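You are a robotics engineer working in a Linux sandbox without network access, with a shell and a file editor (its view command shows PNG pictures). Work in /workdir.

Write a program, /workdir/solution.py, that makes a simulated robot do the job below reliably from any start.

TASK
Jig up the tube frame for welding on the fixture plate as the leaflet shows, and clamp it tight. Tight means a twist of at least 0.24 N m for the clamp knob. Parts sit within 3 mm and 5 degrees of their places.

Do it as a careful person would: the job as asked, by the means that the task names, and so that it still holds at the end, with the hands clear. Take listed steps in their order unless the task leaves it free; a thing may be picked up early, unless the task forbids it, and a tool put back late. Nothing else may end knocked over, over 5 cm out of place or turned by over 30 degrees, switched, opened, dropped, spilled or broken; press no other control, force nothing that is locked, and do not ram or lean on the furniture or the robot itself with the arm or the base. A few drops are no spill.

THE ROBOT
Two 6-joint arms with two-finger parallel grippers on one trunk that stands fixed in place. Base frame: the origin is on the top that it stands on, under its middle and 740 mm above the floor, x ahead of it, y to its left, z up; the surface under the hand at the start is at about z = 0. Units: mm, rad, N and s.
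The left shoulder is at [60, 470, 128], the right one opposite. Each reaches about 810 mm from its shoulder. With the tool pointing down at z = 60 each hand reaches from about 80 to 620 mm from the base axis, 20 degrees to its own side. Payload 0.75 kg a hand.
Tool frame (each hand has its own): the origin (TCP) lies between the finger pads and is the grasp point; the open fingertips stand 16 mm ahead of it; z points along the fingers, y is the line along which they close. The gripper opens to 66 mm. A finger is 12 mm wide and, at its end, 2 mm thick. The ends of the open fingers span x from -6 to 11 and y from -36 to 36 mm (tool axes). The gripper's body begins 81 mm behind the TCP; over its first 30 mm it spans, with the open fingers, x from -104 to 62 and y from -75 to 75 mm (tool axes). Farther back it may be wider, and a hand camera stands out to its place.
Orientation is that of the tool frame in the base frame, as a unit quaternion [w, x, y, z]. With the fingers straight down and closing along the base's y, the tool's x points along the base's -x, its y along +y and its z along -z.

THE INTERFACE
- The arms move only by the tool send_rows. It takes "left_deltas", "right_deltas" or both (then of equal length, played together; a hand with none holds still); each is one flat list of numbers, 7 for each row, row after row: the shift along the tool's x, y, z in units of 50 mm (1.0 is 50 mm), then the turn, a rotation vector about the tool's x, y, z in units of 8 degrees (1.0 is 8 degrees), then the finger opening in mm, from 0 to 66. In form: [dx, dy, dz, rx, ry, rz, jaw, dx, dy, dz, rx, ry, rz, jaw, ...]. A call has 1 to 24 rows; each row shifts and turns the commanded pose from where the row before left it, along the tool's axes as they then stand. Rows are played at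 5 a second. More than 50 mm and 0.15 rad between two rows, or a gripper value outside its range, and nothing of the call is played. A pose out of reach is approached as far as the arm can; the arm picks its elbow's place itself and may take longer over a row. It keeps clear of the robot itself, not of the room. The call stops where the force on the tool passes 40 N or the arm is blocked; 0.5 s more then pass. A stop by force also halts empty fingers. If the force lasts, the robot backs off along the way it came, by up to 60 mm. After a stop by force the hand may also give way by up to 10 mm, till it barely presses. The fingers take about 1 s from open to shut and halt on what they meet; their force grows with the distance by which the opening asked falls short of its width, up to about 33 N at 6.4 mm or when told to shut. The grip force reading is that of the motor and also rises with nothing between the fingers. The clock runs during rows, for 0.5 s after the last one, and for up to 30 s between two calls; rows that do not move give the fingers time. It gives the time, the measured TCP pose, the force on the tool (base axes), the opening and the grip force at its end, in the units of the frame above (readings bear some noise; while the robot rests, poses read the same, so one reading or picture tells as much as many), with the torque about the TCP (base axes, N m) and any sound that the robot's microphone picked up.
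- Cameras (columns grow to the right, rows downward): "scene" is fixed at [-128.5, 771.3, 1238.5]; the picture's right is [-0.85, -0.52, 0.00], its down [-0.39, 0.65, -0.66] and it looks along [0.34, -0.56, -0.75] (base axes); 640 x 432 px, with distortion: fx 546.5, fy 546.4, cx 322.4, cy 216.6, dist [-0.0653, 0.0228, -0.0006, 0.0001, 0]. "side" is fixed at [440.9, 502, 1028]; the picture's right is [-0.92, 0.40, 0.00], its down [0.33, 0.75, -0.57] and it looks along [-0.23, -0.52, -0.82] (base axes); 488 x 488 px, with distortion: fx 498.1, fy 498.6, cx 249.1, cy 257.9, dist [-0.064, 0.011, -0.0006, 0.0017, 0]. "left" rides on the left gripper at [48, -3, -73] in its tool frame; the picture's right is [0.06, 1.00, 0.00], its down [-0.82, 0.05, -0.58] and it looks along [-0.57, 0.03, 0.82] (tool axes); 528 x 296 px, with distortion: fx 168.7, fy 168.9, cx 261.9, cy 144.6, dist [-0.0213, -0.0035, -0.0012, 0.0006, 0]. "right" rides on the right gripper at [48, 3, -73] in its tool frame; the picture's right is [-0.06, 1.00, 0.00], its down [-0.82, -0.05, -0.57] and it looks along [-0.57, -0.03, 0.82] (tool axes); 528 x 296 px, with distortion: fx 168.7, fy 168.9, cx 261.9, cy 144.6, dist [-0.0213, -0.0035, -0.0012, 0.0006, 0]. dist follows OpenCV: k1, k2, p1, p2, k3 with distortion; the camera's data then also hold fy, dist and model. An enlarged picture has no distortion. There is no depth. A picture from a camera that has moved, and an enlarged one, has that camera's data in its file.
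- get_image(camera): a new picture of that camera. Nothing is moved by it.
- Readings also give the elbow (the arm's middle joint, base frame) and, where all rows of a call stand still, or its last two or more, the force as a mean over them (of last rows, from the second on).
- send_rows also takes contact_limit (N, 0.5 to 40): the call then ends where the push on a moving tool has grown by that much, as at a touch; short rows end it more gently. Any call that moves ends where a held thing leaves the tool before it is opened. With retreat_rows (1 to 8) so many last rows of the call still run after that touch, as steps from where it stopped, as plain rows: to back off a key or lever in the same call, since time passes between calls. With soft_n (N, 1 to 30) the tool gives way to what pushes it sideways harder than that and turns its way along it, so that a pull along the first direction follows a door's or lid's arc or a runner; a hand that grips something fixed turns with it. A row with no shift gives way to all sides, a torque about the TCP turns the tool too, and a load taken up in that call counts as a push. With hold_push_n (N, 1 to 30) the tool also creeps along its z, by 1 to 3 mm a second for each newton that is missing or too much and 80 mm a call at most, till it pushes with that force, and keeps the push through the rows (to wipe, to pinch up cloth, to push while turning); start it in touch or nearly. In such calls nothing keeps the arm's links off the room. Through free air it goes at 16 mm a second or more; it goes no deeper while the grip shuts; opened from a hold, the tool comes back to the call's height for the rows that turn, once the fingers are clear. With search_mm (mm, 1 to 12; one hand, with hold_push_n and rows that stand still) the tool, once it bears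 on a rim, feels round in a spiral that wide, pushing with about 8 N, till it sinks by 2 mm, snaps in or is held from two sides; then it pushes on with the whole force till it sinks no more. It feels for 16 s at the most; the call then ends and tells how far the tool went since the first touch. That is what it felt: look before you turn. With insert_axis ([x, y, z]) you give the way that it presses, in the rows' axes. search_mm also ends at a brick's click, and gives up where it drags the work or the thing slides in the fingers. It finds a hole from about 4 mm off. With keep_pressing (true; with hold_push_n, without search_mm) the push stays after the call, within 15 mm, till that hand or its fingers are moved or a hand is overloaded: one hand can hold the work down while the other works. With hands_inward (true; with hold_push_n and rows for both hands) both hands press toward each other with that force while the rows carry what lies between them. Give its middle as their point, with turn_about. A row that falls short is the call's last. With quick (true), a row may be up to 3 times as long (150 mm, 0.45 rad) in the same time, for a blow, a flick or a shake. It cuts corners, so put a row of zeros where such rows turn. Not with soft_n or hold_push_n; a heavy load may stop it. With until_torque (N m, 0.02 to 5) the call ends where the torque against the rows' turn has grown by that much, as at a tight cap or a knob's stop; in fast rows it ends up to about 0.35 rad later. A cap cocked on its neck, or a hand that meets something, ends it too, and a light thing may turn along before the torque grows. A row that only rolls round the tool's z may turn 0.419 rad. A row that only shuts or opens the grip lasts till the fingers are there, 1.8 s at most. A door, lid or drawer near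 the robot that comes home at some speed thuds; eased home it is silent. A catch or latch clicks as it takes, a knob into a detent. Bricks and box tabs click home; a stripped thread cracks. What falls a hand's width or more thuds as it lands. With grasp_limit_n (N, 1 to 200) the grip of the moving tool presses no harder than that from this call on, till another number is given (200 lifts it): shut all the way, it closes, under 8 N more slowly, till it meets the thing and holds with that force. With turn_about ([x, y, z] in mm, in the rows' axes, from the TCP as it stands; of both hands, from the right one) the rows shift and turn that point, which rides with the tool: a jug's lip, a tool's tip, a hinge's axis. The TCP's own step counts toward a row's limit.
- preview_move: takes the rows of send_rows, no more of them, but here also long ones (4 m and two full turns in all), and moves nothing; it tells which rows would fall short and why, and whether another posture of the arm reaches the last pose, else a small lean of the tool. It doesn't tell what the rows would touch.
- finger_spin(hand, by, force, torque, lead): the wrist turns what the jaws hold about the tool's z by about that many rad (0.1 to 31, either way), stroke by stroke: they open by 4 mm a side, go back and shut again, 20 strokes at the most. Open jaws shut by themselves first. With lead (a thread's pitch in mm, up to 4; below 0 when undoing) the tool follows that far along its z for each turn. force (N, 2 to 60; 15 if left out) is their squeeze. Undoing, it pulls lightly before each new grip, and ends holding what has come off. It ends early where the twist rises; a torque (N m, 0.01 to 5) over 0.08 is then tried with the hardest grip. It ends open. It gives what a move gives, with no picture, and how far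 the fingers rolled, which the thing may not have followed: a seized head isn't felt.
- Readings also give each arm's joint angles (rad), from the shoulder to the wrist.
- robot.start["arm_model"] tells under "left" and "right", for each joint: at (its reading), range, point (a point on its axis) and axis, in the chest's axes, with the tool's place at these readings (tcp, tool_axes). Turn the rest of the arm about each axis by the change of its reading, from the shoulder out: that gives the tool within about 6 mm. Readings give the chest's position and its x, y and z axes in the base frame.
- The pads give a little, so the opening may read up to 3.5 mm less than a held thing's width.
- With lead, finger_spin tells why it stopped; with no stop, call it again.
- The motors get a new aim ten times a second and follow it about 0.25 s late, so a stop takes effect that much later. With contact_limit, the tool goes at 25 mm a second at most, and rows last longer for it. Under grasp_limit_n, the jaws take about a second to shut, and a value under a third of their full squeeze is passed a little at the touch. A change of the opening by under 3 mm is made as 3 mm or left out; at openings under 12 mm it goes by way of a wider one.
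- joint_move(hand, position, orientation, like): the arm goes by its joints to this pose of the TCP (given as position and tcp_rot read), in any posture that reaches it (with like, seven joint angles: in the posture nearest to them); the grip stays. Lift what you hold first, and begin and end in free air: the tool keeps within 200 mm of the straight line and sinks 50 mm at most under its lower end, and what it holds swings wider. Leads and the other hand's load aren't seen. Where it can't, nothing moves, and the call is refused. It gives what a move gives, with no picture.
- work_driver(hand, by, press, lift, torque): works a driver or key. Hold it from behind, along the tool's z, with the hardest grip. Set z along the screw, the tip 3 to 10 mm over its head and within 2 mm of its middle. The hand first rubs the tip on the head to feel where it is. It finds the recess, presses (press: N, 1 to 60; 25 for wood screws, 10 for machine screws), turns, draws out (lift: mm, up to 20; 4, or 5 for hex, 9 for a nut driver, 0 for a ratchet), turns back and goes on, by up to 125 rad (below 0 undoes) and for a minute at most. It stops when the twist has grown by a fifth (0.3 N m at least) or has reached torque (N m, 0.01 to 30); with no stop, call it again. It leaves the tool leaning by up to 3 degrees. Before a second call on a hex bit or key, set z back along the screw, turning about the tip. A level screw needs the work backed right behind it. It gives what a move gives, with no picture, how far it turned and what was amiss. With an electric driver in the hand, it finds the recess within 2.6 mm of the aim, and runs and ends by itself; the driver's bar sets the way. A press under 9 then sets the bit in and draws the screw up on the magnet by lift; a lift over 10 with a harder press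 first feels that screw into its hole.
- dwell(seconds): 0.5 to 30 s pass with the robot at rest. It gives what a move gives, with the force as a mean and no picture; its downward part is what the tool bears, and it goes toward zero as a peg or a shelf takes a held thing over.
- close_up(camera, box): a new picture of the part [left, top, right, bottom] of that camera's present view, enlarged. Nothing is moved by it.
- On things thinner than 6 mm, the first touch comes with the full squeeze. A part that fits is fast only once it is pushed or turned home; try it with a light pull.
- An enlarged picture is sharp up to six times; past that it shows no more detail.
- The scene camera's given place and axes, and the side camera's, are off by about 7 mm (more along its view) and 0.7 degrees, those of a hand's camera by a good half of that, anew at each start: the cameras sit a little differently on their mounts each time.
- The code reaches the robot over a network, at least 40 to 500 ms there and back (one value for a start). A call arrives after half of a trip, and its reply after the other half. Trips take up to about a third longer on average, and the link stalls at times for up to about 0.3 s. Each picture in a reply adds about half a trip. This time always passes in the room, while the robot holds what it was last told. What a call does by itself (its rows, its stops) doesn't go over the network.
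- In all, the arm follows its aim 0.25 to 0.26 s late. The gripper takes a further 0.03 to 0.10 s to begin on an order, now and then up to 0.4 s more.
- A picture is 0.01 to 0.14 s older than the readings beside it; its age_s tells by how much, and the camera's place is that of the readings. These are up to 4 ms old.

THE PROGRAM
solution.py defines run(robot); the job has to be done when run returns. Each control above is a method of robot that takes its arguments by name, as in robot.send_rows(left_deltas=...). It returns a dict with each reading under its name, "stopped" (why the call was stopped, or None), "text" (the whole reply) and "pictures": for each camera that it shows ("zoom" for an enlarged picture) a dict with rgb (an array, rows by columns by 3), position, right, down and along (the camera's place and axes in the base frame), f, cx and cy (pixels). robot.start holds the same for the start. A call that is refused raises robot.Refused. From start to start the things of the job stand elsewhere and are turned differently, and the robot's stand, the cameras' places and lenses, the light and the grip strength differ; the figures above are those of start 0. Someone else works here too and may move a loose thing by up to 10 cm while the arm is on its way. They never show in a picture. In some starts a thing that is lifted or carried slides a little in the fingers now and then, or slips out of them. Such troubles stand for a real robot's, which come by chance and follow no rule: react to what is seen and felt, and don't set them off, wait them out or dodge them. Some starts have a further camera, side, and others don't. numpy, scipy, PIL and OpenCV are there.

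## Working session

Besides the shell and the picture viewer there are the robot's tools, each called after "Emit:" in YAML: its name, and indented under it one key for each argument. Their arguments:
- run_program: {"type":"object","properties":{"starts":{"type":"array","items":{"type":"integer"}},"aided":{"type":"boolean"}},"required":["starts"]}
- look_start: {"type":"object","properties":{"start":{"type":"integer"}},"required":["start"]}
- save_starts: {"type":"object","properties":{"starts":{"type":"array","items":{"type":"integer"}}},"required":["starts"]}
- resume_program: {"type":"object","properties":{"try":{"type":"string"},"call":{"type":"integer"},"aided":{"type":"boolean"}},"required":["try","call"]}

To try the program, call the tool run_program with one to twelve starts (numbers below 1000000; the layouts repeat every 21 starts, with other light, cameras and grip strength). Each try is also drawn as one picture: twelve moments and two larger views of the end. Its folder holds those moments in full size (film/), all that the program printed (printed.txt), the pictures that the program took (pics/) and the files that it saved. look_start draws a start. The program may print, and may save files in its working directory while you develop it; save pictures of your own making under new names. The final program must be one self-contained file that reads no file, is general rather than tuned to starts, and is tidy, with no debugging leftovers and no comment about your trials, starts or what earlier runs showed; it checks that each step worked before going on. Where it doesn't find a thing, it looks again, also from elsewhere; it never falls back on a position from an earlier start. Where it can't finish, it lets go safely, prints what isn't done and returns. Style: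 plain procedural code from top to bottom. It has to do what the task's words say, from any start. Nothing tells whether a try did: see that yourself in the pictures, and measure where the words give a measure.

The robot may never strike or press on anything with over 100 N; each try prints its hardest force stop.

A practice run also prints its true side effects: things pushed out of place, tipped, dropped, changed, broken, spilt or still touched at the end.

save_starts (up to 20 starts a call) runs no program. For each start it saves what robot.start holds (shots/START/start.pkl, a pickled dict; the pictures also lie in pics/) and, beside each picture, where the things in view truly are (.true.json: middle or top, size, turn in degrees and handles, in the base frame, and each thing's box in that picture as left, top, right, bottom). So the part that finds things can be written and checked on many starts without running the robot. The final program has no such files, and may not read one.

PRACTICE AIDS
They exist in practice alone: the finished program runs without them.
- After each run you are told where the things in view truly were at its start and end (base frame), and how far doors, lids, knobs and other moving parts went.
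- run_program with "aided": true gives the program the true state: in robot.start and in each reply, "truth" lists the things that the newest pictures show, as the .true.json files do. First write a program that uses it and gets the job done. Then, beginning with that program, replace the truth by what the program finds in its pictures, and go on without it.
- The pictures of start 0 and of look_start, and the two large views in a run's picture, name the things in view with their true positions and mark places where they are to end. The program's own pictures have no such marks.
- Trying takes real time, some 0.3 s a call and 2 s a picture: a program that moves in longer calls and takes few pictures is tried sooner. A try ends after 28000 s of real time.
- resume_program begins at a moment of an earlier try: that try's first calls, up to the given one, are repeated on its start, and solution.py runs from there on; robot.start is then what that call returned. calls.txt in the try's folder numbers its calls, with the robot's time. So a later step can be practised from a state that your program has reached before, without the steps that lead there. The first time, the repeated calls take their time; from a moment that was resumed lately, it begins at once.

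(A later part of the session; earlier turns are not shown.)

```bash
cd /workdir && cat head.txt src/a_base.py
```

```text
"""Jig up the tube frame on the fixture plate as the leaflet shows, and clamp it.

Both arms first calibrate themselves and their cameras on the plate's grid of holes. Each part is then found by its
colour, measured by its edges, gripped, measured again in the fingers, led into its seat and checked there: stops,
fences, long tubes, short tubes, straps, knobs. The right arm does the seating; the left passes it what lies too far
off. A part that slips or is moved is sought anew. Lengths are in mm, and poses are 4 x 4 matrices in the base frame.
"""
import itertools
from types import SimpleNamespace

import cv2
import numpy as np
from scipy import ndimage
from scipy.optimize import least_squares
from scipy.spatial import ConvexHull
from scipy.spatial.transform import Rotation


# ---------------------------------------------------------------- poses

DOWN = np.diag([-1.0, 1.0, -1.0, 1.0])


def pose(rotation, position):
    matrix = np.eye(4)
    matrix[:3, :3], matrix[:3, 3] = rotation, position
    return matrix


def shift(x=0.0, y=0.0, z=0.0):
    return pose(np.eye(3), (x, y, z))


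def rotation_of(vector):
    return cv2.Rodrigues(np.asarray(vector, float))[0]


def vector_of(rotation):
    """The rotation vector of a rotation of less than half a turn."""
    skew = np.array([rotation[2, 1] - rotation[1, 2], rotation[0, 2] - rotation[2, 0],
                     rotation[1, 0] - rotation[0, 1]]) / 2
    sine = np.linalg.norm(skew)
    angle = np.arctan2(sine, (np.trace(rotation[:3, :3]) - 1) / 2)
    return skew if sine < 1e-9 else skew * angle / sine


def turn(x=0.0, y=0.0, z=0.0):
    """A pose that only turns, by a rotation vector in degrees."""
    return pose(rotation_of(np.radians([x, y, z])), 0)


def nudge(six):
    return pose(rotation_of(six[3:]), six[:3])


def six_of(matrix):
    return np.r_[matrix[:3, 3], vector_of(matrix)]


def inverse(matrix):
    return pose(matrix[:3, :3].T, -matrix[:3, :3].T @ matrix[:3, 3])


def carry(matrix, points):
    return np.asarray(points, float) @ matrix[:3, :3].T + matrix[:3, 3]


def heading(matrix):
    return np.degrees(np.arctan2(matrix[1, 0], matrix[0, 0]))


def facing(tool):
    return heading(tool @ DOWN)


def upright(matrix):
    return matrix[2, 2] > np.cos(np.radians(4))


def wrap(degrees, period=360):
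    return (degrees + period / 2) % period - period / 2


def squared_up(rotation):
    left, _, right = np.linalg.svd(rotation)
    return left @ right


def hand_pose(position, yaw=0.0, pitch=0.0, roll=0.0):
    """The tool pointing down; a positive pitch leans its top away from the camera's side."""
    return shift(*position) @ turn(z=yaw) @ turn(y=pitch) @ turn(x=roll) @ DOWN


# ---------------------------------------------------------------- the arms

JOINTS = [0, 1, 3, 4, 5, 6]
LOWEST, HIGHEST = np.array([-1.5, -1.78, 0.3, -3, 0.3, -2.95]), np.array([1.315, 1.18, 3, 3, 2.15, 2.95])
# What a plan leaves unused of each joint's range (rad), and of the room between the arm and the wall or its own body (mm).
SPARE = np.array([0.01, 0.05, 0.3, 0.05, 0.05, 0.1, 8])
OPEN = 66.0
# How far each joint stays off its command (rad): by friction after it has turned down (first row) and up (second row),
# and by the arm's weight.
LAG = np.outer([1, -1], [2.4, 15.0, 7.7, 1.5, 3.0, 2.1]) / 1000
DROOP = np.array([0.0, 12.6, 8.3, 10.0, 0.0, 0.0]) / 1000
HOME = {"left": hand_pose((300, 440, 240)), "right": hand_pose((300, -400, 240))}

# What is calibrated for each arm, with the spread expected of it.
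OFFSETS, SAG, MOUNT, STAND = slice(0, 6), slice(6, 12), slice(12, 18), slice(18, 22)
CALIBRATION_SPREAD = np.r_[np.radians([0.001, 1, 1, 3, 3, 3]), np.radians([0.001, 0.5, 0.5, 0.5, 0.5, 0.001]),
                           3, 3, 5, np.radians([0.3, 0.3, 0.3]), 40, 40, 4, 0.1]


class Trouble(Exception):
    """A step that could not be done."""


def make_arm(robot, name):
    model = robot.start["arm_model"][name]
    chest = np.array(robot.start["chest position"]) * [0, 0, 1]
    axes = np.array(model["axis"])[JOINTS]
    arm = SimpleNamespace(
        robot=robot, name=name, rest=np.array(model["at"])[JOINTS],
        points=np.array(model["point"])[JOINTS] + chest,
        axes=axes / np.linalg.norm(axes, axis=1)[:, None],
        tool=pose(squared_up(np.array(model["tool_axes"]).T), np.array(model["tcp"]) + chest),
        calibration=np.zeros(22), sightings=[], greys=np.zeros((0, 3)),
        jaw=OPEN, held=None, trim=np.eye(4), lag=LAG.copy(), wall=shift(y=-700))
    take_reading(arm, robot.start)
    arm.aim = arm.read
    arm.lens = view_of(robot.start["pictures"][name])
    arm.mount = inverse(arm.read) @ arm.lens.pose
    return arm


def chain(arm, angles):
    """The tool's pose at these joint angles, and how each joint moves it."""
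    matrix, points, axes = np.eye(4), [], []
    for point, axis, angle in zip(arm.points, arm.axes, angles - arm.rest):
        points.append(carry(matrix, point))
        axes.append(matrix[:3, :3] @ axis)
        rotation = rotation_of(axis * angle)
        matrix = matrix @ pose(rotation, point - rotation @ point)
    matrix = matrix @ arm.tool
    return matrix, np.r_[np.cross(axes, matrix[:3, 3] - np.array(points)).T, np.array(axes).T]


def levers(arm, angles):
    return -chain(arm, angles)[1][2] / 300


def true_tool(arm, angles, calibration=None):
    """Where the tool truly is when the motors read these angles."""
    known = arm.calibration if calibration is None else calibration
    x, y, z, yaw = known[STAND]
    return nudge([x, y, z, 0, 0, yaw]) @ chain(arm, angles + known[OFFSETS] + known[SAG] * levers(arm, angles))[0]


def miss(goal, actual):
    return np.r_[goal[:3, 3] - actual[:3, 3], vector_of(goal[:3, :3] @ actual[:3, :3].T)]


def from_wall(arm, points):
    return carry(inverse(arm.wall), points)[..., 1]


def angles_for(arm, goal, spare=SPARE):
    """Joint angles that bring the tool to a pose with so much to spare of each joint's range,
    or None where it is out of reach or the arm meets the wall."""
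    side = 1 if arm.name == "right" else -1
    wrist = carry(goal, [0, 0, -200])
    bearing = np.arctan2(*(wrist - arm.points[1])[1::-1])
    angles = np.array([side * bearing, 0, 1.7, 0, 1.4, side * (bearing - np.radians(facing(goal)))])
    for _ in range(40):
        error = miss(goal, arm.trim @ true_tool(arm, angles))
        if np.abs(error * [1, 1, 1, 200, 200, 200]).max() < 0.01:
            knee = arm.points[1] + carry(turn(z=side * np.degrees(angles[0])), [300 * np.sin(angles[1]), 0, 0])
            left_over = np.r_[np.minimum(angles - LOWEST, HIGHEST - angles), min(from_wall(arm, [knee, wrist]) - [48, 50])]
            return angles if (left_over > spare).all() else None
        step = np.linalg.lstsq(chain(arm, angles)[1], error, rcond=None)[0]
        angles = angles + step / max(1, np.abs(step).max() / 0.3)
    return None


def within_reach(arm, goal):
    """The pose, drawn away from the shoulder or toward the arm's home as far as it takes to be reached."""
    ways = [goal[:2, 3] - arm.points[1][:2], miss(HOME[arm.name], goal)[:2]]
    for distance, way in itertools.product(range(0, 200, 10), ways):
        drawn = shift(*way * distance / (np.linalg.norm(way) + 1e-6)) @ goal
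        if angles_for(arm, drawn) is not None:
            return drawn
    raise Trouble("a pose is out of the %s arm's reach" % arm.name)


def take_reading(arm, reply):
    """Keep a reply's readings; the joint angles are sharpened with the finer reading of the tool."""
    arm.read = pose(Rotation.from_quat(np.roll(reply[arm.name + "_tcp_rot"], -1)).as_matrix(), reply[arm.name + "_position"])
    angles = np.array(reply[arm.name + "_joint angles"])[JOINTS]
    matrix, jacobian = chain(arm, angles)
    weight = np.array([10, 10, 10, 1200, 1200, 1200])
    arm.angles = angles + np.linalg.lstsq(np.r_[jacobian * weight[:, None], np.eye(6) * 2000],
                                          np.r_[miss(arm.read, matrix) * weight, np.zeros(6)], rcond=None)[0]
    arm.gap = reply[arm.name + "_finger_gap"]
    arm.push, arm.twist = reply[arm.name + "_force"][2], reply[arm.name + "_moment"][2]


def anchor(arm):
    """Give the arm its commanded pose outright: at the start and after a stop, it is known only roughly."""
    quaternion = np.roll(Rotation.from_matrix(arm.aim[:3, :3]).as_quat(), 1)
    try:
        take_reading(arm, arm.robot.joint_move(hand=arm.name, position=arm.aim[:3, 3].tolist(), orientation=quaternion.tolist(),
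                                               like=np.insert(arm.angles, 2, 0).tolist()))
    except arm.robot.Refused:
        print("The %s arm goes on from its measured pose." % arm.name)


def where(arm):
    return arm.trim @ true_tool(arm, arm.angles)


def between(first, second, share):
    """A pose on the straight way between two; the wrist never turns through its stop."""
    turned = (1 - share) * vector_of(first @ DOWN) + share * vector_of(second @ DOWN)
    return pose(rotation_of(turned), (1 - share) * first[:3, 3] + share * second[:3, 3]) @ DOWN


def rows_for(arm, aims):
    """The rows that lead from the present command through these commanded poses, as an argument of a call."""
    steps = [six_of(inverse(before) @ aim) for before, aim in zip([arm.aim] + aims, aims)]
    return {arm.name + "_deltas": [float(value) for step in steps for value in (*step[:3] / 50, *np.degrees(step[3:]) / 8, arm.jaw)]}


def play(arm, aims, jaw=None, **options):
    """Send commanded poses, one to a row. Gives the last reply."""
    arm.jaw = arm.jaw if jaw is None else float(jaw)
    for first in range(0, len(aims), 24):
        batch = aims[first:first + 24]
        reply = arm.robot.send_rows(**rows_for(arm, batch), **options)
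        arm.aim = batch[-1]
        take_reading(arm, reply)
        if reply["stopped"]:
            arm.aim = arm.read
        elif "out of reach" in reply["text"]:
            arm.aim = arm.read
            anchor(arm)
            raise Trouble("the %s arm fell short of a pose" % arm.name)
        if arm.held and arm.gap < span(arm.held.kind, inverse(arm.grip)) - 9:
            part, arm.held = arm.held, None
            part.pose = held_pose(arm)
            raise Trouble("the %s slipped out of the fingers" % part.kind)
        if reply["stopped"]:
            if "the torque grew" in reply["stopped"]:
                break
            raise Trouble(reply["stopped"])
    return reply


def steps_to(first, second, pace):
    distance = np.linalg.norm(second[:3, 3] - first[:3, 3])
    angle = np.linalg.norm(vector_of(second @ DOWN) - vector_of(first @ DOWN))
    count = int(max(1, np.ceil(distance / pace), np.ceil(angle / min(0.14, pace / 160))))
    return [between(first, second, (k + 1) / count) for k in range(count)]


def command_for(arm, angles, way):
    """The command that brings each joint to its angle against its friction, coming the given way (-1 to 1)."""
    lag = (arm.lag[0] * (1 - way) + arm.lag[1] * (1 + way)) / 2 + DROOP * levers(arm, angles)
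    return chain(arm, angles - lag)[0]


def clear_of_body(arm, goal, spare):
    """Whether the robot finds that the hand keeps off its own trunk and shoulder in this pose."""
    inward = min((post - carry(goal, [0, 0, -100])[:2] for post in (arm.points[0][:2], np.zeros(2))), key=np.linalg.norm)
    if np.linalg.norm(inward) > 230:
        return True
    aim = shift(*inward * spare[-1] / np.linalg.norm(inward)) @ command_for(arm, angles_for(arm, goal, 0), 0)
    aims = [hand_pose(HOME[arm.name][:3, 3], yaw) for yaw in (facing(arm.aim) / 2, facing(aim) / 2)] + [shift(z=60) @ aim, aim]
    return "no clear posture" not in arm.robot.preview_move(**rows_for(arm, aims))["text"]


def move(arm, *goals, pace=40, jaw=None, rest=1, learn=True):
    """Go through true poses along straight lines, leading each joint by what its friction holds back.
    A stretched arm goes slowly, since its own friction then reads as a large force."""
    aims, angles = [arm.aim], arm.angles
    for goal in goals:
        start, angles = angles, angles_for(arm, goal, 0)
        if angles is None:
            raise Trouble("a pose is out of the %s arm's reach" % arm.name)
        way = np.clip((angles - start) / 0.0007, -1, 1)
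        if pace < 20:
            aims += steps_to(aims[-1], command_for(arm, start, way), 40)
        stretched = min(start[2], angles[2]) < 0.8
        aims += steps_to(aims[-1], command_for(arm, angles, way), min(pace, 15) if stretched else pace)
        aims += aims[-1:] * (rest if goal is goals[-1] else 1)
    reply = play(arm, aims[1:], jaw)
    if learn and rest:
        for row, sign in enumerate((-1, 1)):
            arm.lag[row] += (way == sign) * 0.4 * (arm.angles - angles)
        arm.lag = np.clip(arm.lag, LAG - 0.012, LAG + 0.012)
    return reply
```

```bash
cd /workdir && cat src/b_vision.py src/c_parts.py
```

```text
# ---------------------------------------------------------------- pictures

def camera_pose(picture):
    axes = np.array([picture["right"], picture["down"], picture["along"]]).T
    return pose(squared_up(axes), picture["position"])


def view_of(picture):
    """A picture in linear light, in which blur does not shift an edge, with its camera's data."""
    return SimpleNamespace(
        image=(picture["rgb"].astype(np.float32) / 255) ** 2.2, pose=camera_pose(picture),
        focal=np.array([picture["f"], picture.get("fy", picture["f"])]),
        middle=np.array([picture["cx"], picture["cy"]]) - 0.5,
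        lens=np.array(picture.get("dist", np.zeros(5)), float), fingers=[])


def look(arm, box=None):
    """A view from the hand's camera, or an enlarged part of it, with the camera's true pose."""
    if box is None:
        view = view_of(arm.robot.get_image(camera=arm.name)["pictures"][arm.name])
    else:
        view = view_of(arm.robot.close_up(camera=arm.name, box=[int(edge) for edge in box])["pictures"]["zoom"])
    view.angles, view.gap = arm.angles, arm.gap
    view.read = inverse(chain(arm, arm.angles)[0]) @ view.pose
    return locate_view(arm, view)


def look_at(arm, points, margin=6):
    """An enlarged view that holds these points of the base frame, as far as the camera sees them."""
    lens = SimpleNamespace(**vars(arm.lens))
    lens.pose = where(arm) @ arm.mount @ nudge(arm.calibration[MOUNT])
    size = np.array(lens.image.shape[1::-1])
    pixels = np.clip(project(lens, points), 0, size)
    half = size * np.clip(((np.ptp(pixels, axis=0) + 2 * margin) / size).max(), 1 / 6, 0.95) / 2
    middle = np.clip((pixels.min(0) + pixels.max(0)) / 2, half, size - half)
    return look(arm, np.r_[middle - half, middle + half].round())


def locate_view(arm, view):
    view.white = np.median(arm.greys, axis=0) if len(arm.greys) else np.zeros(3)
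    view.mount = arm.mount @ nudge(arm.calibration[MOUNT])
    view.pose = arm.trim @ true_tool(arm, view.angles) @ view.read @ nudge(arm.calibration[MOUNT])
    view.fingers = [(inverse(view.mount) @ turn(z=side) @ shift(y=view.gap / 2), solid)
                    for side in (0, 180) for solid in FINGER]
    return view


def to_pixels(view, local):
    depth = np.maximum(local[..., 2], 1.0)
    x, y = local[..., 0] / depth, local[..., 1] / depth
    k1, k2, p1, p2, k3 = view.lens
    square = np.minimum(x * x + y * y, 4.5)
    gain = 1 + square * (k1 + square * (k2 + square * k3))
    bent = np.stack([x * gain + 2 * p1 * x * y + p2 * (square + 2 * x * x),
                     y * gain + p1 * (square + 2 * y * y) + 2 * p2 * x * y], -1)
    return bent * view.focal + view.middle


def project(view, points):
    return to_pixels(view, carry(inverse(view.pose), points))


def in_frame(view, pixels, margin):
    height, width = view.image.shape[:2]
    return ((pixels >= margin) & (pixels <= np.array([width, height]) - 1 - margin)).all(-1)


def sample(image, pixels):
    pixels = pixels.astype(np.float32)
    return cv2.remap(image, pixels[..., 0], pixels[..., 1], cv2.INTER_LINEAR, borderMode=cv2.BORDER_REPLICATE)


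# ---------------------------------------------------------------- shapes

def solid_of(corners):
    """A convex solid, as the planes that bound it."""
    return np.unique(ConvexHull(corners).equations.round(6), axis=0)


def skin_of(corners):
    """Points spread over the outside of a convex solid, each with the normal there times its share of the area."""
    hull = ConvexHull(corners)
    triangles = corners[hull.simplices]
    areas = np.linalg.norm(np.cross(*(triangles[:, 1:] - triangles[:, :1]).swapaxes(0, 1)), axis=1) / 2
    count = 300
    chosen = np.searchsorted(np.cumsum(areas), (np.arange(count) + 0.5) * hull.area / count)
    mix = np.random.default_rng(0).dirichlet((1, 1, 1), count)
    return np.c_[(mix[..., None] * triangles[chosen]).sum(1), hull.equations[chosen, :3] * hull.area / count]


def block(half_x, half_y, low, high):
    return np.array(list(itertools.product((-half_x, half_x), (-half_y, half_y), (low, high))), float)


def circle(radius, z, x=0.0, y=0.0, count=32):
    """Points along an edge: each row holds a point and the edge's direction there."""
    angle = (np.arange(count) + 0.5) * 2 * np.pi / count
    cos, sin = np.cos(angle), np.sin(angle)
    return np.c_[x + radius * cos, y + radius * sin, np.full(count, z), -sin, cos, np.zeros(count)]


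def drum(radius, low, high, x=0.0):
    return np.r_[circle(radius, low, x, count=16), circle(radius, high, x, count=16)][:, :3]


def segment(start, end, spacing=2.5):
    start, end = np.array(start, float), np.array(end, float)
    length = np.linalg.norm(end - start)
    share = np.linspace(1.5, length - 1.5, max(2, int(length / spacing)))[:, None] / length
    return np.c_[start + share * (end - start), np.tile((end - start) / length, (len(share), 1))]


def rectangle(half_x, half_y, z):
    return np.concatenate([segment((-half_x, side * half_y, z), (half_x, side * half_y, z), 3.0) for side in (-1, 1)]
                          + [segment((side * half_x, -half_y, z), (side * half_x, half_y, z), 1.5) for side in (-1, 1)])


def flanks(eye, radius, low, high, x=0.0):
    """The two lines along which an upright cylinder is outlined, seen from the eye."""
    distance = np.hypot(eye[0] - x, eye[1])
    if distance < 1.2 * radius:
        return np.zeros((0, 6))
    angles = np.arctan2(eye[1], eye[0] - x) + np.arccos(radius / distance) * np.array([-1, 1])
    feet = np.c_[x + radius * np.cos(angles), radius * np.sin(angles)]
    return np.concatenate([segment((*foot, low), (*foot, high), 1.5) for foot in feet])


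def blocked(eye, points, solid, margin):
    """Which of the points the solid, grown by the margin, hides from the eye."""
    room = margin - solid[:, 3] - solid[:, :3] @ eye
    rate = (points - eye) @ solid[:, :3].T
    reach = room / np.where(np.abs(rate) < 1e-9, 1e-9, rate)
    enter = np.where(rate < -1e-9, reach, 0).max(1)
    return enter < np.where(rate >= -1e-9, reach, 1).min(1).clip(max=1)


def visible(view, points, others, margin=1.0):
    """Which points (base frame) are in the picture, with neither a finger nor one of the others in front."""
    local = carry(inverse(view.pose), points)
    seen = in_frame(view, to_pixels(view, local), 3) & (local[:, 2] > 20)
    screens = [(view.pose @ place, solid, 1.5) for place, solid in view.fingers]
    screens += [(other.pose, solid, margin) for other in others for solid in other.solids]
    for place, solid, grown in screens:
        back = inverse(place)
        seen[seen] = ~blocked(carry(back, view.pose[:3, 3]), carry(back, points[seen]), solid, grown)
    return seen


def edges_in_view(view, kind, place, others):
    """The edge points of a thing, in its own frame, that this view can see."""
    shape = SHAPES[kind]
    eye = carry(inverse(place), view.pose[:3, 3])
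    edges = np.concatenate([shape.edges] + [flanks(eye, *cylinder) for cylinder in shape.cylinders])
    for solid in shape.solids:
        edges = edges[~blocked(eye, edges[:, :3], solid, -0.15)]
    return edges[visible(view, carry(place, edges[:, :3]), others)]


# ---------------------------------------------------------------- fitting shapes to pictures

def contrast_across(view, local, ahead, reach):
    """Pixels of edge points, their normals, steps along these and the picture's slope and level there."""
    pixels = to_pixels(view, local)
    along = to_pixels(view, ahead) - pixels
    normals = along[:, ::-1] * [1, -1] / (np.linalg.norm(along, axis=1)[:, None] + 1e-9)
    steps = np.arange(-reach - 2.5, reach + 2.6, 0.5)
    profile = sample(view.image, pixels[:, None] + steps[None, :, None] * normals[:, None])
    slope = np.linalg.norm(ndimage.gaussian_filter1d(profile, 1.7, axis=1, order=1), axis=2) * 2
    level = np.linalg.norm(ndimage.gaussian_filter1d(profile, 3.0, axis=1), axis=2) + 0.015
    return pixels, normals, steps, slope, level


def nearest_edges(view, local, ahead, reach):
    """For each point the best edge across it within reach (pixels): place, normal and clearness."""
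    pixels, normals, steps, slope, level = contrast_across(view, local, ahead, reach)
    inner = slope[:, 1:-1]
    peak = (inner >= slope[:, :-2]) & (inner > slope[:, 2:]) & (np.abs(steps[1:-1]) <= reach)
    clear = np.where(peak, np.clip((inner / level[:, 1:-1] - 0.025) / 0.12, 0, 1), 0)
    best = (clear * np.exp(-(steps[1:-1] / reach) ** 2)).argmax(1)
    rows = np.arange(len(best))
    before, at, after = slope[rows, best], slope[rows, best + 1], slope[rows, best + 2]
    offset = steps[best + 1] + 0.25 * np.clip((before - after) / np.minimum(before - 2 * at + after, -1e-9), -1, 1)
    return pixels + normals * offset[:, None], normals, clear[rows, best]


def fit_pose(views, kind, start, spread, others=(), reaches=(2.5, 1.5, 1.0, 0.6, 0.4), expected=None, about=np.eye(4)):
    """Fit a thing's edges to the views. The spread (mm and degrees, about a frame that is given in the thing's own)
    says how far it may lie from the expected pose; the reaches (mm) say how far its edges are sought, round by round."""
    expected = start if expected is None else expected
    seen_from = np.array([six_of(inverse(about) @ nudge(step) @ about) for step in np.eye(6) * 1e-4]).T / 1e-4
    stiffness = seen_from.T / np.r_[spread[:3], np.radians(spread[3:])] ** 2 @ seen_from
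    place, result = start, SimpleNamespace(pose=start, share=0.0, count=0, information=np.zeros((6, 6)), marks=[])
    for reach in reaches:
        marks = []
        for view in views:
            edges = edges_in_view(view, kind, place, others)
            if len(edges):
                local = inverse(view.pose) @ place
                points = carry(local, edges[:, :3])
                scale = view.focal[0] / np.median(points[:, 2])
                span = max(1.5, round(2 * reach * scale) / 2)
                marks.append((view, edges[:, :3], span,
                              *nearest_edges(view, points, carry(local, edges[:, :3] + 0.1 * edges[:, 3:]), span)))
        if not marks:
            return result
        spans = np.concatenate([np.full(len(mark[1]), mark[2]) for mark in marks])
        clear = np.concatenate([mark[5] for mark in marks])
        for _ in range(3):
            errors = edge_errors(marks, place)
            slopes = np.array([(errors - edge_errors(marks, place @ nudge(step))) / step.sum()
                               for step in np.diag([0.01] * 3 + [1e-4] * 3)]).T
            weights = clear / (1 + (3 * errors / spans) ** 2) ** 2 / (0.6 * spans) ** 2
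            information = (slopes.T * weights) @ slopes
            pull = (slopes.T * weights) @ errors - stiffness @ six_of(inverse(expected) @ place)
            place = place @ nudge(np.linalg.solve(information + stiffness, pull))
        good = (clear > 0.15) & (np.abs(errors) < 0.6 * spans)
        result = SimpleNamespace(pose=place, share=good.mean(), count=good.sum(), information=information, marks=marks)
    return result


def edge_errors(marks, place):
    return np.concatenate([((found - project(view, carry(place, points))) * normals).sum(1)
                           for view, points, _, found, normals, _ in marks])


def from_above(view, corner, size, z, grain, others=()):
    """The view laid onto a level plane (rows along x, columns along y), and where it shows that plane."""
    grid = np.stack(np.meshgrid(*[corner[k] + grain * np.arange(int(size[k] / grain)) for k in (0, 1)], [z],
                                indexing="ij"), -1)[:, :, 0]
    coarse = grid[::2, ::2]
    seen = visible(view, coarse.reshape(-1, 3), others, 2).reshape(coarse.shape[:2])
    seen = seen.repeat(2, 0).repeat(2, 1)[:grid.shape[0], :grid.shape[1]]
    return sample(view.image, project(view, grid)), seen


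# ---------------------------------------------------------------- the things of the job

PLATE_TOP, RACK_TOP = 32.0, 20.0
HOLES = np.array([(x, y, 0.0) for x in range(-100, 101, 50) for y in range(-125, 126, 50)])
BUSHES = (HOLES[:, 0] == 0) & (np.abs(HOLES[:, 1]) == 75)

FINGER = [solid_of([(x, y, z) for back, front, thick, z in levels for x in (back, front) for y in (0, thick)])
          for levels in ([(-2, 11, 2, 16), (-22, 25, 22, -45)], [(-25, 29, 23, -42), (-25, 29, 26, -85)])]


def lobes(radius, z):
    """An outline of the knob's six-lobed head."""
    angle = (np.arange(48) + 0.5) * np.pi / 24
    points = [np.c_[np.cos(at), np.sin(at), 0 * at] * (radius * (1 + np.cos(6 * at) / 15))[:, None]
              for at in (angle, angle + 0.01)]
    ahead = points[1] - points[0]
    return np.c_[points[0] + [0, 0, z], ahead / np.linalg.norm(ahead, axis=1)[:, None]]


def shape_of(bodies, edges=(), cylinders=()):
    """A thing made of convex bodies, of which the first has the thing's own colour."""
    return SimpleNamespace(solids=[solid_of(body) for body in bodies], skin=skin_of(bodies[0]),
                           edges=np.concatenate([np.zeros((0, 6)), *edges]), cylinders=cylinders)


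def bar(half_x, half_y, height, marks=(), pins=()):
    return shape_of([block(half_x, half_y, -height, 0), *pins], [rectangle(half_x, half_y, 0), *marks])


# The origin of each thing is the middle of its top, and its x runs along its length.
SHAPES = {
    "plate": shape_of([block(125, 150, -PLATE_TOP, -1.2)],
                      [circle(9.5 if bush else 8.17, 0, x, y, 20) for (x, y, _), bush in zip(HOLES, BUSHES)]),
    "socket": shape_of([block(80, 20, -50, 0)]),
    "stop": shape_of([drum(11.9, -20, -1.5), drum(7.8, -33, -20)],
                     [circle(10.5, 0), circle(12, -1.5), circle(12, -20), circle(7.9, -33, count=20)],
                     [(12, -19, -2), (7.9, -33, -21)]),
    "fence": bar(75, 12, 13, [circle(5, 0, x, count=24) for x in (-50, 50)], [drum(7.8, -27, -13, x) for x in (-50, 50)]),
    "long tube": bar(112, 12, 25),
    "short tube": bar(62, 12, 25),
    "strap": bar(85, 11, 10, [circle(5.85, 0)]),
    "knob": shape_of([np.r_[drum(13.9, -13, 0), drum(16.7, -13, -3)], np.r_[drum(8, -24, -13), drum(10, -27, -24)],
                      np.r_[drum(4.6, -64.5, -27), drum(3.2, -67.7, -64)]]
                     + [carry(turn(z=yaw), np.r_[drum(7, -13, -3, -12.1), drum(7, -13, -3, 12.1)]) for yaw in (0, 60, 120)],
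                     [lobes(15.05, 0), lobes(18, -3), lobes(18, -13), circle(10.3, -27), circle(4.7, -64.6), circle(3.3, -67.8)],
                     [(4.85, -63, -30)]),
}


def thing(kind, place, score=1.0):
    return SimpleNamespace(kind=kind, pose=place, score=score, solids=SHAPES[kind].solids)
```

```bash
cd /workdir && sed -n 1,420p src/f_hand.py
```

```text
# ---------------------------------------------------------------- keeping clear

PAD = np.array([3.5, 0.0, 8.0])


def hand_points(gap):
    """Points on the outside of the gripper, in the tool's frame."""
    levels = [(-2 - 20 * share, 11 + 14 * share, 2 + 22 * share, 16 - 61 * share) for share in np.linspace(0, 1, 9)]
    finger = np.array([(x, gap / 2 + y, z) for back, front, thick, z in levels + [(-25, 29, 26, -62)]
                       for x in np.linspace(back, front, 4) for y in (0, thick)])
    body = np.array([(37, 30, -81), (-37, 30, -81), (20, 75, -81), (-20, 75, -81), (28, 52, -81), (-28, 52, -81),
                     (62, 12, -81), (55, 12, -62), (-70, 22, -95), (-104, 22, -95), (-104, 22, -150)])
    half = np.r_[finger, body]
    return np.r_[half, half * [1, -1, 1]]


def part_points(kind):
    """Points on the outside of a part, in its own frame."""
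    length, width, _ = SIZES[kind]
    return np.array(list(itertools.product(np.linspace(-length, length, int(length / 6) + 1), (-width, 0, width),
                                           (0, -HEIGHTS[kind]))))


def room_among(things, points):
    """How far these points of the base frame stay from some things."""
    least = np.inf
    for other in things:
        local = carry(inverse(other.pose), points)
        least = min(least, *[(solid[:, :3] @ local.T + solid[:, 3:]).max(0).min() for solid in other.solids])
    return least


def clearance(job, points, skip=None):
    """How far these points stay from the bench, the wall and all known things."""
    return min(points[:, 2].min() + 5, from_wall(job.right, points).min() - 6,
               room_among(without(job.loose + job.placed + job.fixed, skip), points))


def span(kind, grasp):
    """How wide a part is between the fingers."""
    return SHOULDERS[kind] if abs(grasp[2, 1]) > 0.7 else 2 * SIZES[kind][1]


def room_for_fingers(job, width, tool, skip=None):
    """The room that the hand has round a part of this width, and the opening that gives it."""
    return max((min(clearance(job, np.concatenate([carry(shift(z=lift) @ tool, hand_points(width + spare))
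                                                   for lift in (0, 8)]), skip), spare / 2 - 1.5, 4), width + spare)
               for spare in (20, 14, 10, 7))


def held_pose(arm):
    return where(arm) @ arm.grip


def travel(job, arm, goal, jaw=None):
    """Go to a pose by a way that is high enough for the hand and what it holds."""
    start = where(arm)
    points = hand_points(max(arm.gap, jaw or 0))
    if arm.held:
        points = np.r_[points, carry(arm.grip, part_points(arm.held.kind))]
    for height in np.arange(min(start[2, 3], goal[2, 3]), max(200, start[2, 3] + 1), 10):
        first, last = [shift(z=max(0, height - end[2, 3])) @ end for end in (start, goal)]
        swept = np.concatenate([carry(step, points) for step in steps_to(first, last, 15)])
        if clearance(job, swept[from_wall(job.right, swept) > 50]) > 32:
            break
    corners = [first] * int(first[2, 3] > start[2, 3] + 3)
    corners += [step for step in steps_to(first, last, 25)[:-1] if angles_for(arm, step) is None]
    corners += [last] * int(last[2, 3] > goal[2, 3] + 3)
    move(arm, *[within_reach(arm, corner) for corner in corners], goal, jaw=jaw, rest=2)


def go_home(job, *arms):
    for arm in arms or (job.right, job.left):
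        if np.linalg.norm(miss(HOME[arm.name], where(arm))[:3]) > 30:
            travel(job, arm, HOME[arm.name])


def take_turn(job, arm):
    """Send the other arm home, so that this one has the bench to itself."""
    go_home(job, job.left if arm is job.right else job.right)


# ---------------------------------------------------------------- looking for parts

def survey(job, arm, point, yaw):
    """A view of the strip of the bench through a point, or None where the arm cannot take it."""
    for pitch, height in itertools.product((10, 0, -10, -20), (270, 210)):
        goal = vantage(arm, (*point, 0), yaw, pitch, height)
        if goal is not None:
            take_turn(job, arm)
            travel(job, arm, goal, OPEN)
            return look(arm)
    return None


def find_wall(arm):
    for x in (430, 370, 490):
        move(arm, hand_pose((x, -450, 210), 0, 10), rest=2)
        wall = spot_wall(look(arm))
        if wall is not None:
            return wall
    raise Trouble("the wall on the right was not found")


def strips_from(point):
    return sorted(STRIPS, key=lambda strip: np.hypot(*(strip[1] - point[:2])))


def find(job, kind, near):
    """The laid out part of this kind that is nearest to a point, or None. Where some are missing, the bench is searched."""
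    wanted = sum(step.kind == kind for step in STEPS) - sum(part.kind == kind for part in job.placed)
    for name, point, yaw in [(None, None, None)] + strips_from(near):
        view = name and survey(job, getattr(job, name), point, yaw)
        if view:
            note(job, view, np.array(point), 330)
        parts = [part for part in job.loose if part.kind == kind and part.score > 0]
        if len(parts) >= wanted:
            break
    return min(parts, key=lambda part: np.linalg.norm(part.pose[:2, 3] - near[:2]) - 1000 * min(part.score, 0.8), default=None)


def outline(kind, place):
    return carry(place, part_points(kind))


def level_moves(along, across, yaws):
    return [shift(x, y) @ turn(z=yaw) for x in range(-along, along + 1) for y in range(-across, across + 1) for yaw in yaws]


def socket(kind, place):
    """What hides the pin or the shaft of a part that stands in a hole."""
    return thing("socket", place @ shift(z=-SHOULDERS[kind] - 1.5))


def close_views(arm, kind, place, wide):
    points = outline(kind, place)
    distances = np.linalg.norm(points - wide.pose[:3, 3], axis=1)
    return [look_at(arm, points[distances < distances.min() + (45 if kind not in ROUND else 90)], 12)] + [wide] * (kind not in ROUND)


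def examine(job, arm, part):
    """Look at a part from where the hand is and measure its pose. Gives whether it was there."""
    kind, start, wide = part.kind, part.pose, look(arm)
    if part is job.astray:
        others = standing_over(job, part)
        moves = [inverse(start) @ shift(x, y) @ start for x in range(-4, 5) for y in range(-4, 5)]
        spread = np.array([2, 2, 2, 0.5, 0.5, 0.5])
    else:
        found = spot(wide, kind, start[:3, 3], 25, job.placed + [job.plate], start[2, 3])
        if not found:
            job.loose = without(job.loose, part)
            note(job, wide, start[:3, 3], 160)
            return False
        others, start = without(job.loose, part) + job.placed + [job.plate, socket(kind, start)], found[0].pose
        moves = {"stop": level_moves(6, 6, [0]), "knob": level_moves(11, 11, range(0, 60, 6))}.get(kind) or level_moves(24, 6, range(-2, 3))
        spread = np.array([3, 3, 0.3, 0.01, 0.01, 0.01 if kind == "stop" else 3])
    views = close_views(arm, kind, start, wide)
    fit = fit_pose(views, kind, search_shift(views, kind, start, moves, others), spread, others)
    DEBUG("examine", kind, fit, views)
    part.pose, part.score = (fit.pose, 1.0) if fit.share > (0.2 if kind == "knob" else 0.35) else (part.pose, 0.0)
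    return part.score > 0


def standing_over(job, part):
    """The things that may hide some of a part, whatever it lies on."""
    top = (part.pose @ middle_of(part.kind))[2, 3] + SHOULDERS[part.kind] / 2
    return [other for other in without(job.loose + job.placed, part) if other.pose[2, 3] > top + 5]


# ---------------------------------------------------------------- picking up

SHOULDERS = {"stop": 20, "fence": 13, "long tube": 25, "short tube": 25, "strap": 10, "knob": 27}
HEIGHTS = {"stop": 34, "fence": 27, "long tube": 25, "short tube": 25, "strap": 10, "knob": 68}

# How far under a part's top the middle of the pads goes, and the grips to try: place along the part and pitch.
DEPTHS = {"stop": 9.5, "fence": 3, "long tube": 7, "short tube": 7.5, "strap": 0.5, "knob": 7}
GRIPS = {"stop": [(0, 0), (0, 12), (0, 20)], "knob": [(0, pitch) for pitch in (-35, -42, -48, -25, -15, -7, 18, 26)],
         "fence": [(10, 0), (0, 0), (16, 0), (-10, 0), (-16, 0), (10, 20), (0, -20)],
         "long tube": [(0, 0), (10, 0), (-10, 0), (0, 20), (0, -20), (22, 0), (-22, 0), (22, 15), (-22, -15),
                       (34, 0), (-34, 0), (34, 20), (-34, -20), (46, 20), (-46, -20)],
         "short tube": [(18, 0), (8, 10), (0, 0), (-15, 0), (0, -20), (28, 0), (18, 20), (-28, 0), (-18, -20)],
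         "strap": [(0, 0), (15, 0), (-15, 0), (0, 20), (0, -20), (35, 0), (-35, 0), (30, 20), (-30, -20)]}
# Further grips for a part that has gone astray, and how much higher a tube may be taken where there is little room.
LEANS = [(0, pitch) for pitch in (-30, 30, -48, 42, 90, -90, 135, -135)]
SHALLOW = 6


def grasp_of(kind, offset, pitch, yaw=0, rise=0):
    """The tool's pose in the part's frame."""
    cos, sin = np.cos(np.radians(pitch)), np.sin(np.radians(pitch))
    lower = np.sign(cos) * (PAD[2] * (abs(cos) - 1) + 7 * abs(sin))
    return turn(z=yaw) @ hand_pose((-offset, 0, lower + rise - DEPTHS[kind]), 0, pitch) @ shift(*-PAD)


def toppled(part):
    """The quarter turns about its length, in degrees, by which a bar has rolled off its foot."""
    return 0 if part.kind in ROUND else round(np.arctan2(-part.pose[2, 1], part.pose[2, 2]) / (np.pi / 2)) % 4 * 90


def face_of(kind, rolled):
    """The frame that takes the place of a bar's top when it has rolled by so many degrees."""
    if not rolled:
        return np.eye(4)
    return middle_of(kind) @ turn(x=rolled) @ shift(z=SIZES[kind][1] - 3 if rolled % 180 else SHOULDERS[kind] / 2)


def comfortable(arm, goal, spare=SPARE, headroom=40):
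    return -goal[2, 2] > 0.5 and abs(facing(goal)) < 150 and all(
        angles_for(arm, shift(z=lift) @ goal, spare) is not None for lift in (0, headroom))


def grasps_for(job, part):
    """The ways to take a part, the best first, each with the tool's turn about the part's z."""
    kind, grips = part.kind, GRIPS[part.kind]
    if kind not in ROUND:
        turns = sorted((0, 180), key=lambda yaw: abs(wrap(heading(part.pose) + yaw - 30)))
    elif abs(part.pose[2, 2]) > 0.98:
        turns = [yaw - heading(part.pose) for yaw in (90, 120, 60, -90, -60, -120, -105, -135, 30, 45, 0, -30, 145, -145)]
    else:
        turns = np.degrees(np.arctan2(part.pose[2, 1], part.pose[2, 0])) + np.array([0, 180])
    if toppled(part):
        grips = [(-20, 0), (-20, 20), (-26, 0), (-26, 20), (-26, -18), (-12, 20)]
    elif part is job.astray or not upright(part.pose):
        grips = grips + LEANS + [(share * SIZES[kind][0], 0) for share in (0.65, -0.65, 0.85, -0.85) if kind not in ROUND]
    for rise, (offset, pitch), yaw in itertools.product((0, SHALLOW) if kind in TUBES else (0,), grips, turns):
        yield face_of(kind, toppled(part)) @ grasp_of(kind, offset, pitch, yaw, rise), yaw
    if kind in ROUND and abs(part.pose[2, 2]) < 0.5:
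        for aside, (offset, pitch), yaw in itertools.product((20, -20, 38, -38), grips, turns):
            yield grasp_of(kind, offset, pitch, yaw + aside), yaw + aside


def plan_grasp(job, arm, part, goal, like=None):
    """Choose how to hold a part so that it can be both taken and set down at the goal; where a pose of the tool is
    given, with the tool turned much like that. Gives the grasp, the opening and the goal, turned to suit; or None.
    To get a part that has gone astray back onto the bench, the fingers may wedge it a little off its neighbours."""
    spare, headroom = SPARE if like is None else SPARE / 3, 68 if part.kind == "knob" else 40
    best, best_room = None, -3 if part is job.astray and (goal[2, 3] < PLATE_TOP + 5 or not upright(goal)) else 0.2
    for grasp, yaw in grasps_for(job, part):
        tool = part.pose @ grasp
        if like is not None and np.trace((inverse(like) @ tool)[:3, :3]) < 1 + 2 * np.cos(np.radians(25)):
            continue
        if not comfortable(arm, tool, spare) or any(np.abs((tool - failed)[:3] * [60, 60, 60, 1]).max() < 9 for failed in job.failed):
            continue
        width = span(part.kind, grasp)
        room, opening = room_for_fingers(job, width, tool, part)
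        ends = [goal @ turn(z=end - yaw) for end in range(0, 360, 30 if part.kind in ROUND and upright(goal) else 180)]
        for end in sorted(ends, key=lambda end: abs(facing(end @ grasp) - 0.9 * facing(tool))):
            if room > best_room + 0.3:
                least = min(room, 3 + room_for_fingers(job, width, end @ grasp, part)[0])
                if least > max(best_room + 0.3, min(room, 3) - 0.01) and comfortable(arm, end @ grasp, spare, headroom):
                    if not (clear_of_body(arm, tool, spare) and clear_of_body(arm, end @ grasp, spare)):
                        break
                    best, best_room = (grasp, opening, end), least
        if best_room >= 4:
            break
    return best


def viewpoint(arm, kind, place, grasp):
    """A pose above a grasp from which the camera sees the whole part."""
    tool = place @ grasp
    level = shift(*place[:3, 3]) @ turn(z=facing(tool))
    goal = shift(z=50 + 0.25 * SIZES[kind][0]) @ tool
    camera = carry(inverse(level) @ goal, arm.mount[:3, 3])
    first_seen = camera[0] + camera[2] * np.tan(np.radians(3) - np.arcsin(-level[:3, 0] @ goal[:3, 2]))
    for share in (1, 0.5, 0):
        back = shift(*level[:3, 0] * share * min(0, -SIZES[kind][0] - 5 - first_seen)) @ goal
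        if angles_for(arm, back) is not None:
            return back
    return within_reach(arm, goal)


def reach_down(arm, tool, height):
    """Come down on a grasp from a height above it, and make up what friction holds back."""
    move(arm, shift(z=height) @ tool, pace=12, rest=2)
    if np.linalg.norm(miss(tool, where(arm))[:2]) > 1.3:
        move(arm, shift(z=height - 4) @ tool, pace=12, rest=2)
    move(arm, tool, pace=8, rest=2, learn=False)
    for _ in range(3):
        short = miss(where(arm), tool)[2]
        if short < 1.2 or arm.push > 12:
            break
        play(arm, [shift(z=-min(short, 4)) @ arm.aim] * 3)
    if miss(where(arm), tool)[2] > 3.5:
        raise Trouble("something is in the way of the fingers")


def has_moved(view, kind, place, others):
    """Whether the colour of a bar shows it shifted along its length from a pose."""
    length = SIZES[kind][0]
    points = carry(place, np.outer(np.arange(-length - 100, length + 100), [1, 0, 0]))
    like = likeness(sample(view.image, project(view, points)[None])[0], view.white, kind) - 0.5
    covered = np.convolve(like * visible(view, points, others, 5), np.ones(2 * length), "valid")
    return covered.max() > covered[94:107].max() + 2


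def shut_on(arm, part, grasp):
    """Shut the fingers on a part and reckon how it lies in them. Gives a view of it."""
    play(arm, [arm.aim], jaw=0)
    if abs(arm.gap - span(part.kind, grasp) + 1) > 3:
        raise Trouble("the fingers missed the " + part.kind)
    off = six_of(inverse(where(arm)) @ part.pose @ grasp)
    DEBUG("grasp", part.kind, off * [1, 1, 1, 57, 57, 57], arm.gap, "pitch %.0f yaw %.0f" % (np.degrees(np.arccos(-grasp[2, 2])), facing(where(arm))))
    arm.grip = nudge(off * [1, 0, 1, 0, 1, 0]) @ inverse(grasp)
    return look_at(arm, outline(part.kind, held_pose(arm)), 10)


def pick_up(job, arm, part, goal):
    """Take a part so that it can be set down at the goal. Gives the goal, turned to suit the grip."""
    take_turn(job, arm)
    arm.trim = np.eye(4)
    plan = plan_grasp(job, arm, part, goal)
    for _ in range(3):
        if plan is None:
            raise Trouble("there is no room to take the " + part.kind)
        job.trying = tool = part.pose @ plan[0]
        travel(job, arm, viewpoint(arm, part.kind, part.pose, plan[0]), max(plan[1], 44))
        if not examine(job, arm, part):
            raise Trouble("the %s is not where it was" % part.kind)
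        plan = plan_grasp(job, arm, part, goal, like=tool)
        if plan:
            break
        plan = plan_grasp(job, arm, part, goal)
    else:
        raise Trouble("the %s could not be measured" % part.kind)
    grasp, opening, end = plan
    job.astray, job.trying = part, part.pose @ grasp
    move(arm, shift(z=DEPTHS[part.kind] + 24) @ part.pose @ grasp, jaw=opening, rest=0)
    reach_down(arm, part.pose @ grasp, DEPTHS[part.kind] + 16)
    view = shut_on(arm, part, grasp)
    others, on_the_bench = without(job.loose, part), upright(part.pose) and part.pose[2, 3] < PLATE_TOP + 3
    if part.kind not in ROUND and on_the_bench and len(job.failed) < 2 and has_moved(view, part.kind, held_pose(arm), others):
        raise Trouble("the %s has been moved" % part.kind)
    job.loose, arm.held = others, part
    fit_grip(arm, view, lifted=False)
    move(arm, shift(z=LIFTS[part.kind]) @ where(arm), pace=6, rest=0)
    job.trying, job.failed = None, []
    if part.kind in ROUND:
        return end
    arm.grip = arm.grip @ inverse(end) @ goal
    return goal


LIFTS = {"stop": 20, "fence": 20, "long tube": 12, "short tube": 12, "strap": 12, "knob": 50}


def fit_grip(arm, view, lifted=True):
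    """Measure how the held part lies in the fingers, also where it has slid since it was lifted."""
    kind, start = arm.held.kind, held_pose(arm)
    others = [socket(kind, start)] * int(not lifted and upright(start))
    if kind == "knob":
        start = search_shift([view], kind, start, [turn(z=spin) for spin in range(-30, 30, 2)], others)
    pads = inverse(start) @ where(arm) @ shift(*PAD)
    spread = np.array([0.4 if kind == "long tube" else 1.2, 1, 0.5, 0.2, 0.3, 0.3])
    reaches = (2.5, 1.5, 1, 0.7, 0.6)
    fit = kept = slid = fit_pose([view], kind, start, spread, others, reaches, about=pads)
    if lifted:
        slides = [pads @ shift(x, 0, z) @ turn(y=pitch) @ inverse(pads) for x in np.arange(-6, 6.1, 1.5)
                  for z in np.arange(-4.5, 12.1, 1.5) for pitch in np.arange(-18, 18.1, 2 if kind == "stop" else 1)]
        slid = fit_pose([view], kind, search_shift([view], kind, start, slides, ()), spread * [4, 1, 8, 1, 20, 1], (),
                        reaches[1:], start, pads)
        fit = slid if slid.share > max(kept.share + 0.12, 0.7) else kept
    DEBUG("grip" if fit is kept else "SLID", kind, fit, [view], d6(inverse(pads) @ inverse(start) @ fit.pose @ pads), "/ %.2f %.2f" % (kept.share, slid.share))
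    arm.grip = inverse(where(arm)) @ fit.pose


# ---------------------------------------------------------------- passing from hand to hand

def meeting_place(job, grasps):
    """A pose in the air between the arms in which each can hold a part with its grasp, and draw back from it."""
    left, right = [carry(grasps[name], [0, 0, -150]) - grasps[name][:3, 3] for name in ("left", "right")]
    up, across = [way / np.linalg.norm(way) for way in (left + right, left - right)]
    level = pose(np.array([np.cross(across, up), across, up]), 0)
    for yaw, lean in itertools.product((0, 20, -20, 40, -40, 55, -55), (0, 15, -15)):
        place = shift(300, 0, 170) @ turn(z=yaw) @ turn(y=lean) @ level
        if all(comfortable(getattr(job, name), place @ grasp @ shift(z=back)) for name, grasp in grasps.items() for back in (0, -70)):
            return place
    raise Trouble("the hands cannot meet")


def hand_over(job, giver, taker, grasp):
    """Pass the held part to the other hand, which takes it with this grasp."""
    part = giver.held
    travel(job, giver, meeting_place(job, {giver.name: inverse(giver.grip), taker.name: grasp}) @ inverse(giver.grip))
    fit_grip(giver, look_at(giver, outline(part.kind, held_pose(giver)), 10))
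    part.pose = held_pose(giver)
    move(taker, part.pose @ grasp @ shift(z=-70), jaw=span(part.kind, grasp) + 24, rest=2)
    views = close_views(taker, part.kind, part.pose, look(taker))
    moves = [shift(*step) for step in itertools.product(np.arange(-6, 6.1, 1.5), repeat=3)]
    fit = fit_pose(views, part.kind, search_shift(views, part.kind, part.pose, moves, ()), np.array([2, 2, 2, 1, 1, 1]))
    DEBUG("meet", part.kind, fit, views, d6(inverse(part.pose) @ fit.pose))
    part.pose = fit.pose
    move(taker, part.pose @ grasp @ shift(z=-25), pace=12, rest=2)
    move(taker, part.pose @ grasp, pace=8, rest=2, learn=False)
    shut_on(taker, part, grasp)
    giver.held, taker.held = None, part
    play(giver, [giver.aim], jaw=giver.gap + 24)
    move(giver, where(giver) @ shift(z=-70), pace=12, rest=0)
    move(giver, HOME[giver.name])
    fit_grip(taker, look_at(taker, outline(part.kind, held_pose(taker)), 10))


def set_upright(job, part):
    """Take a toppled bar and pass it to the left hand and back, each time by a face that is nearer to its top."""
    go_home(job)
    on_its_back = toppled(part) == 180
    pick_up(job, job.right, part, shift(z=30) @ part.pose)
    if carry(inverse(job.right.grip), PAD)[0] > 0:
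        job.right.grip = job.right.grip @ turn(z=180)
    hand_over(job, job.right, job.left, face_of(part.kind, 90 * on_its_back) @ grasp_of(part.kind, -28, 15 if on_its_back else 40))
    hand_over(job, job.left, job.right, grasp_of(part.kind, -20, 26, 180))


# ---------------------------------------------------------------- setting down

def trim_to_plate(job, arm, part):
    """Correct what is left of the arm's error by the holes that the camera sees from here."""
    view = look(arm, (80, 0, 448, 206))
```

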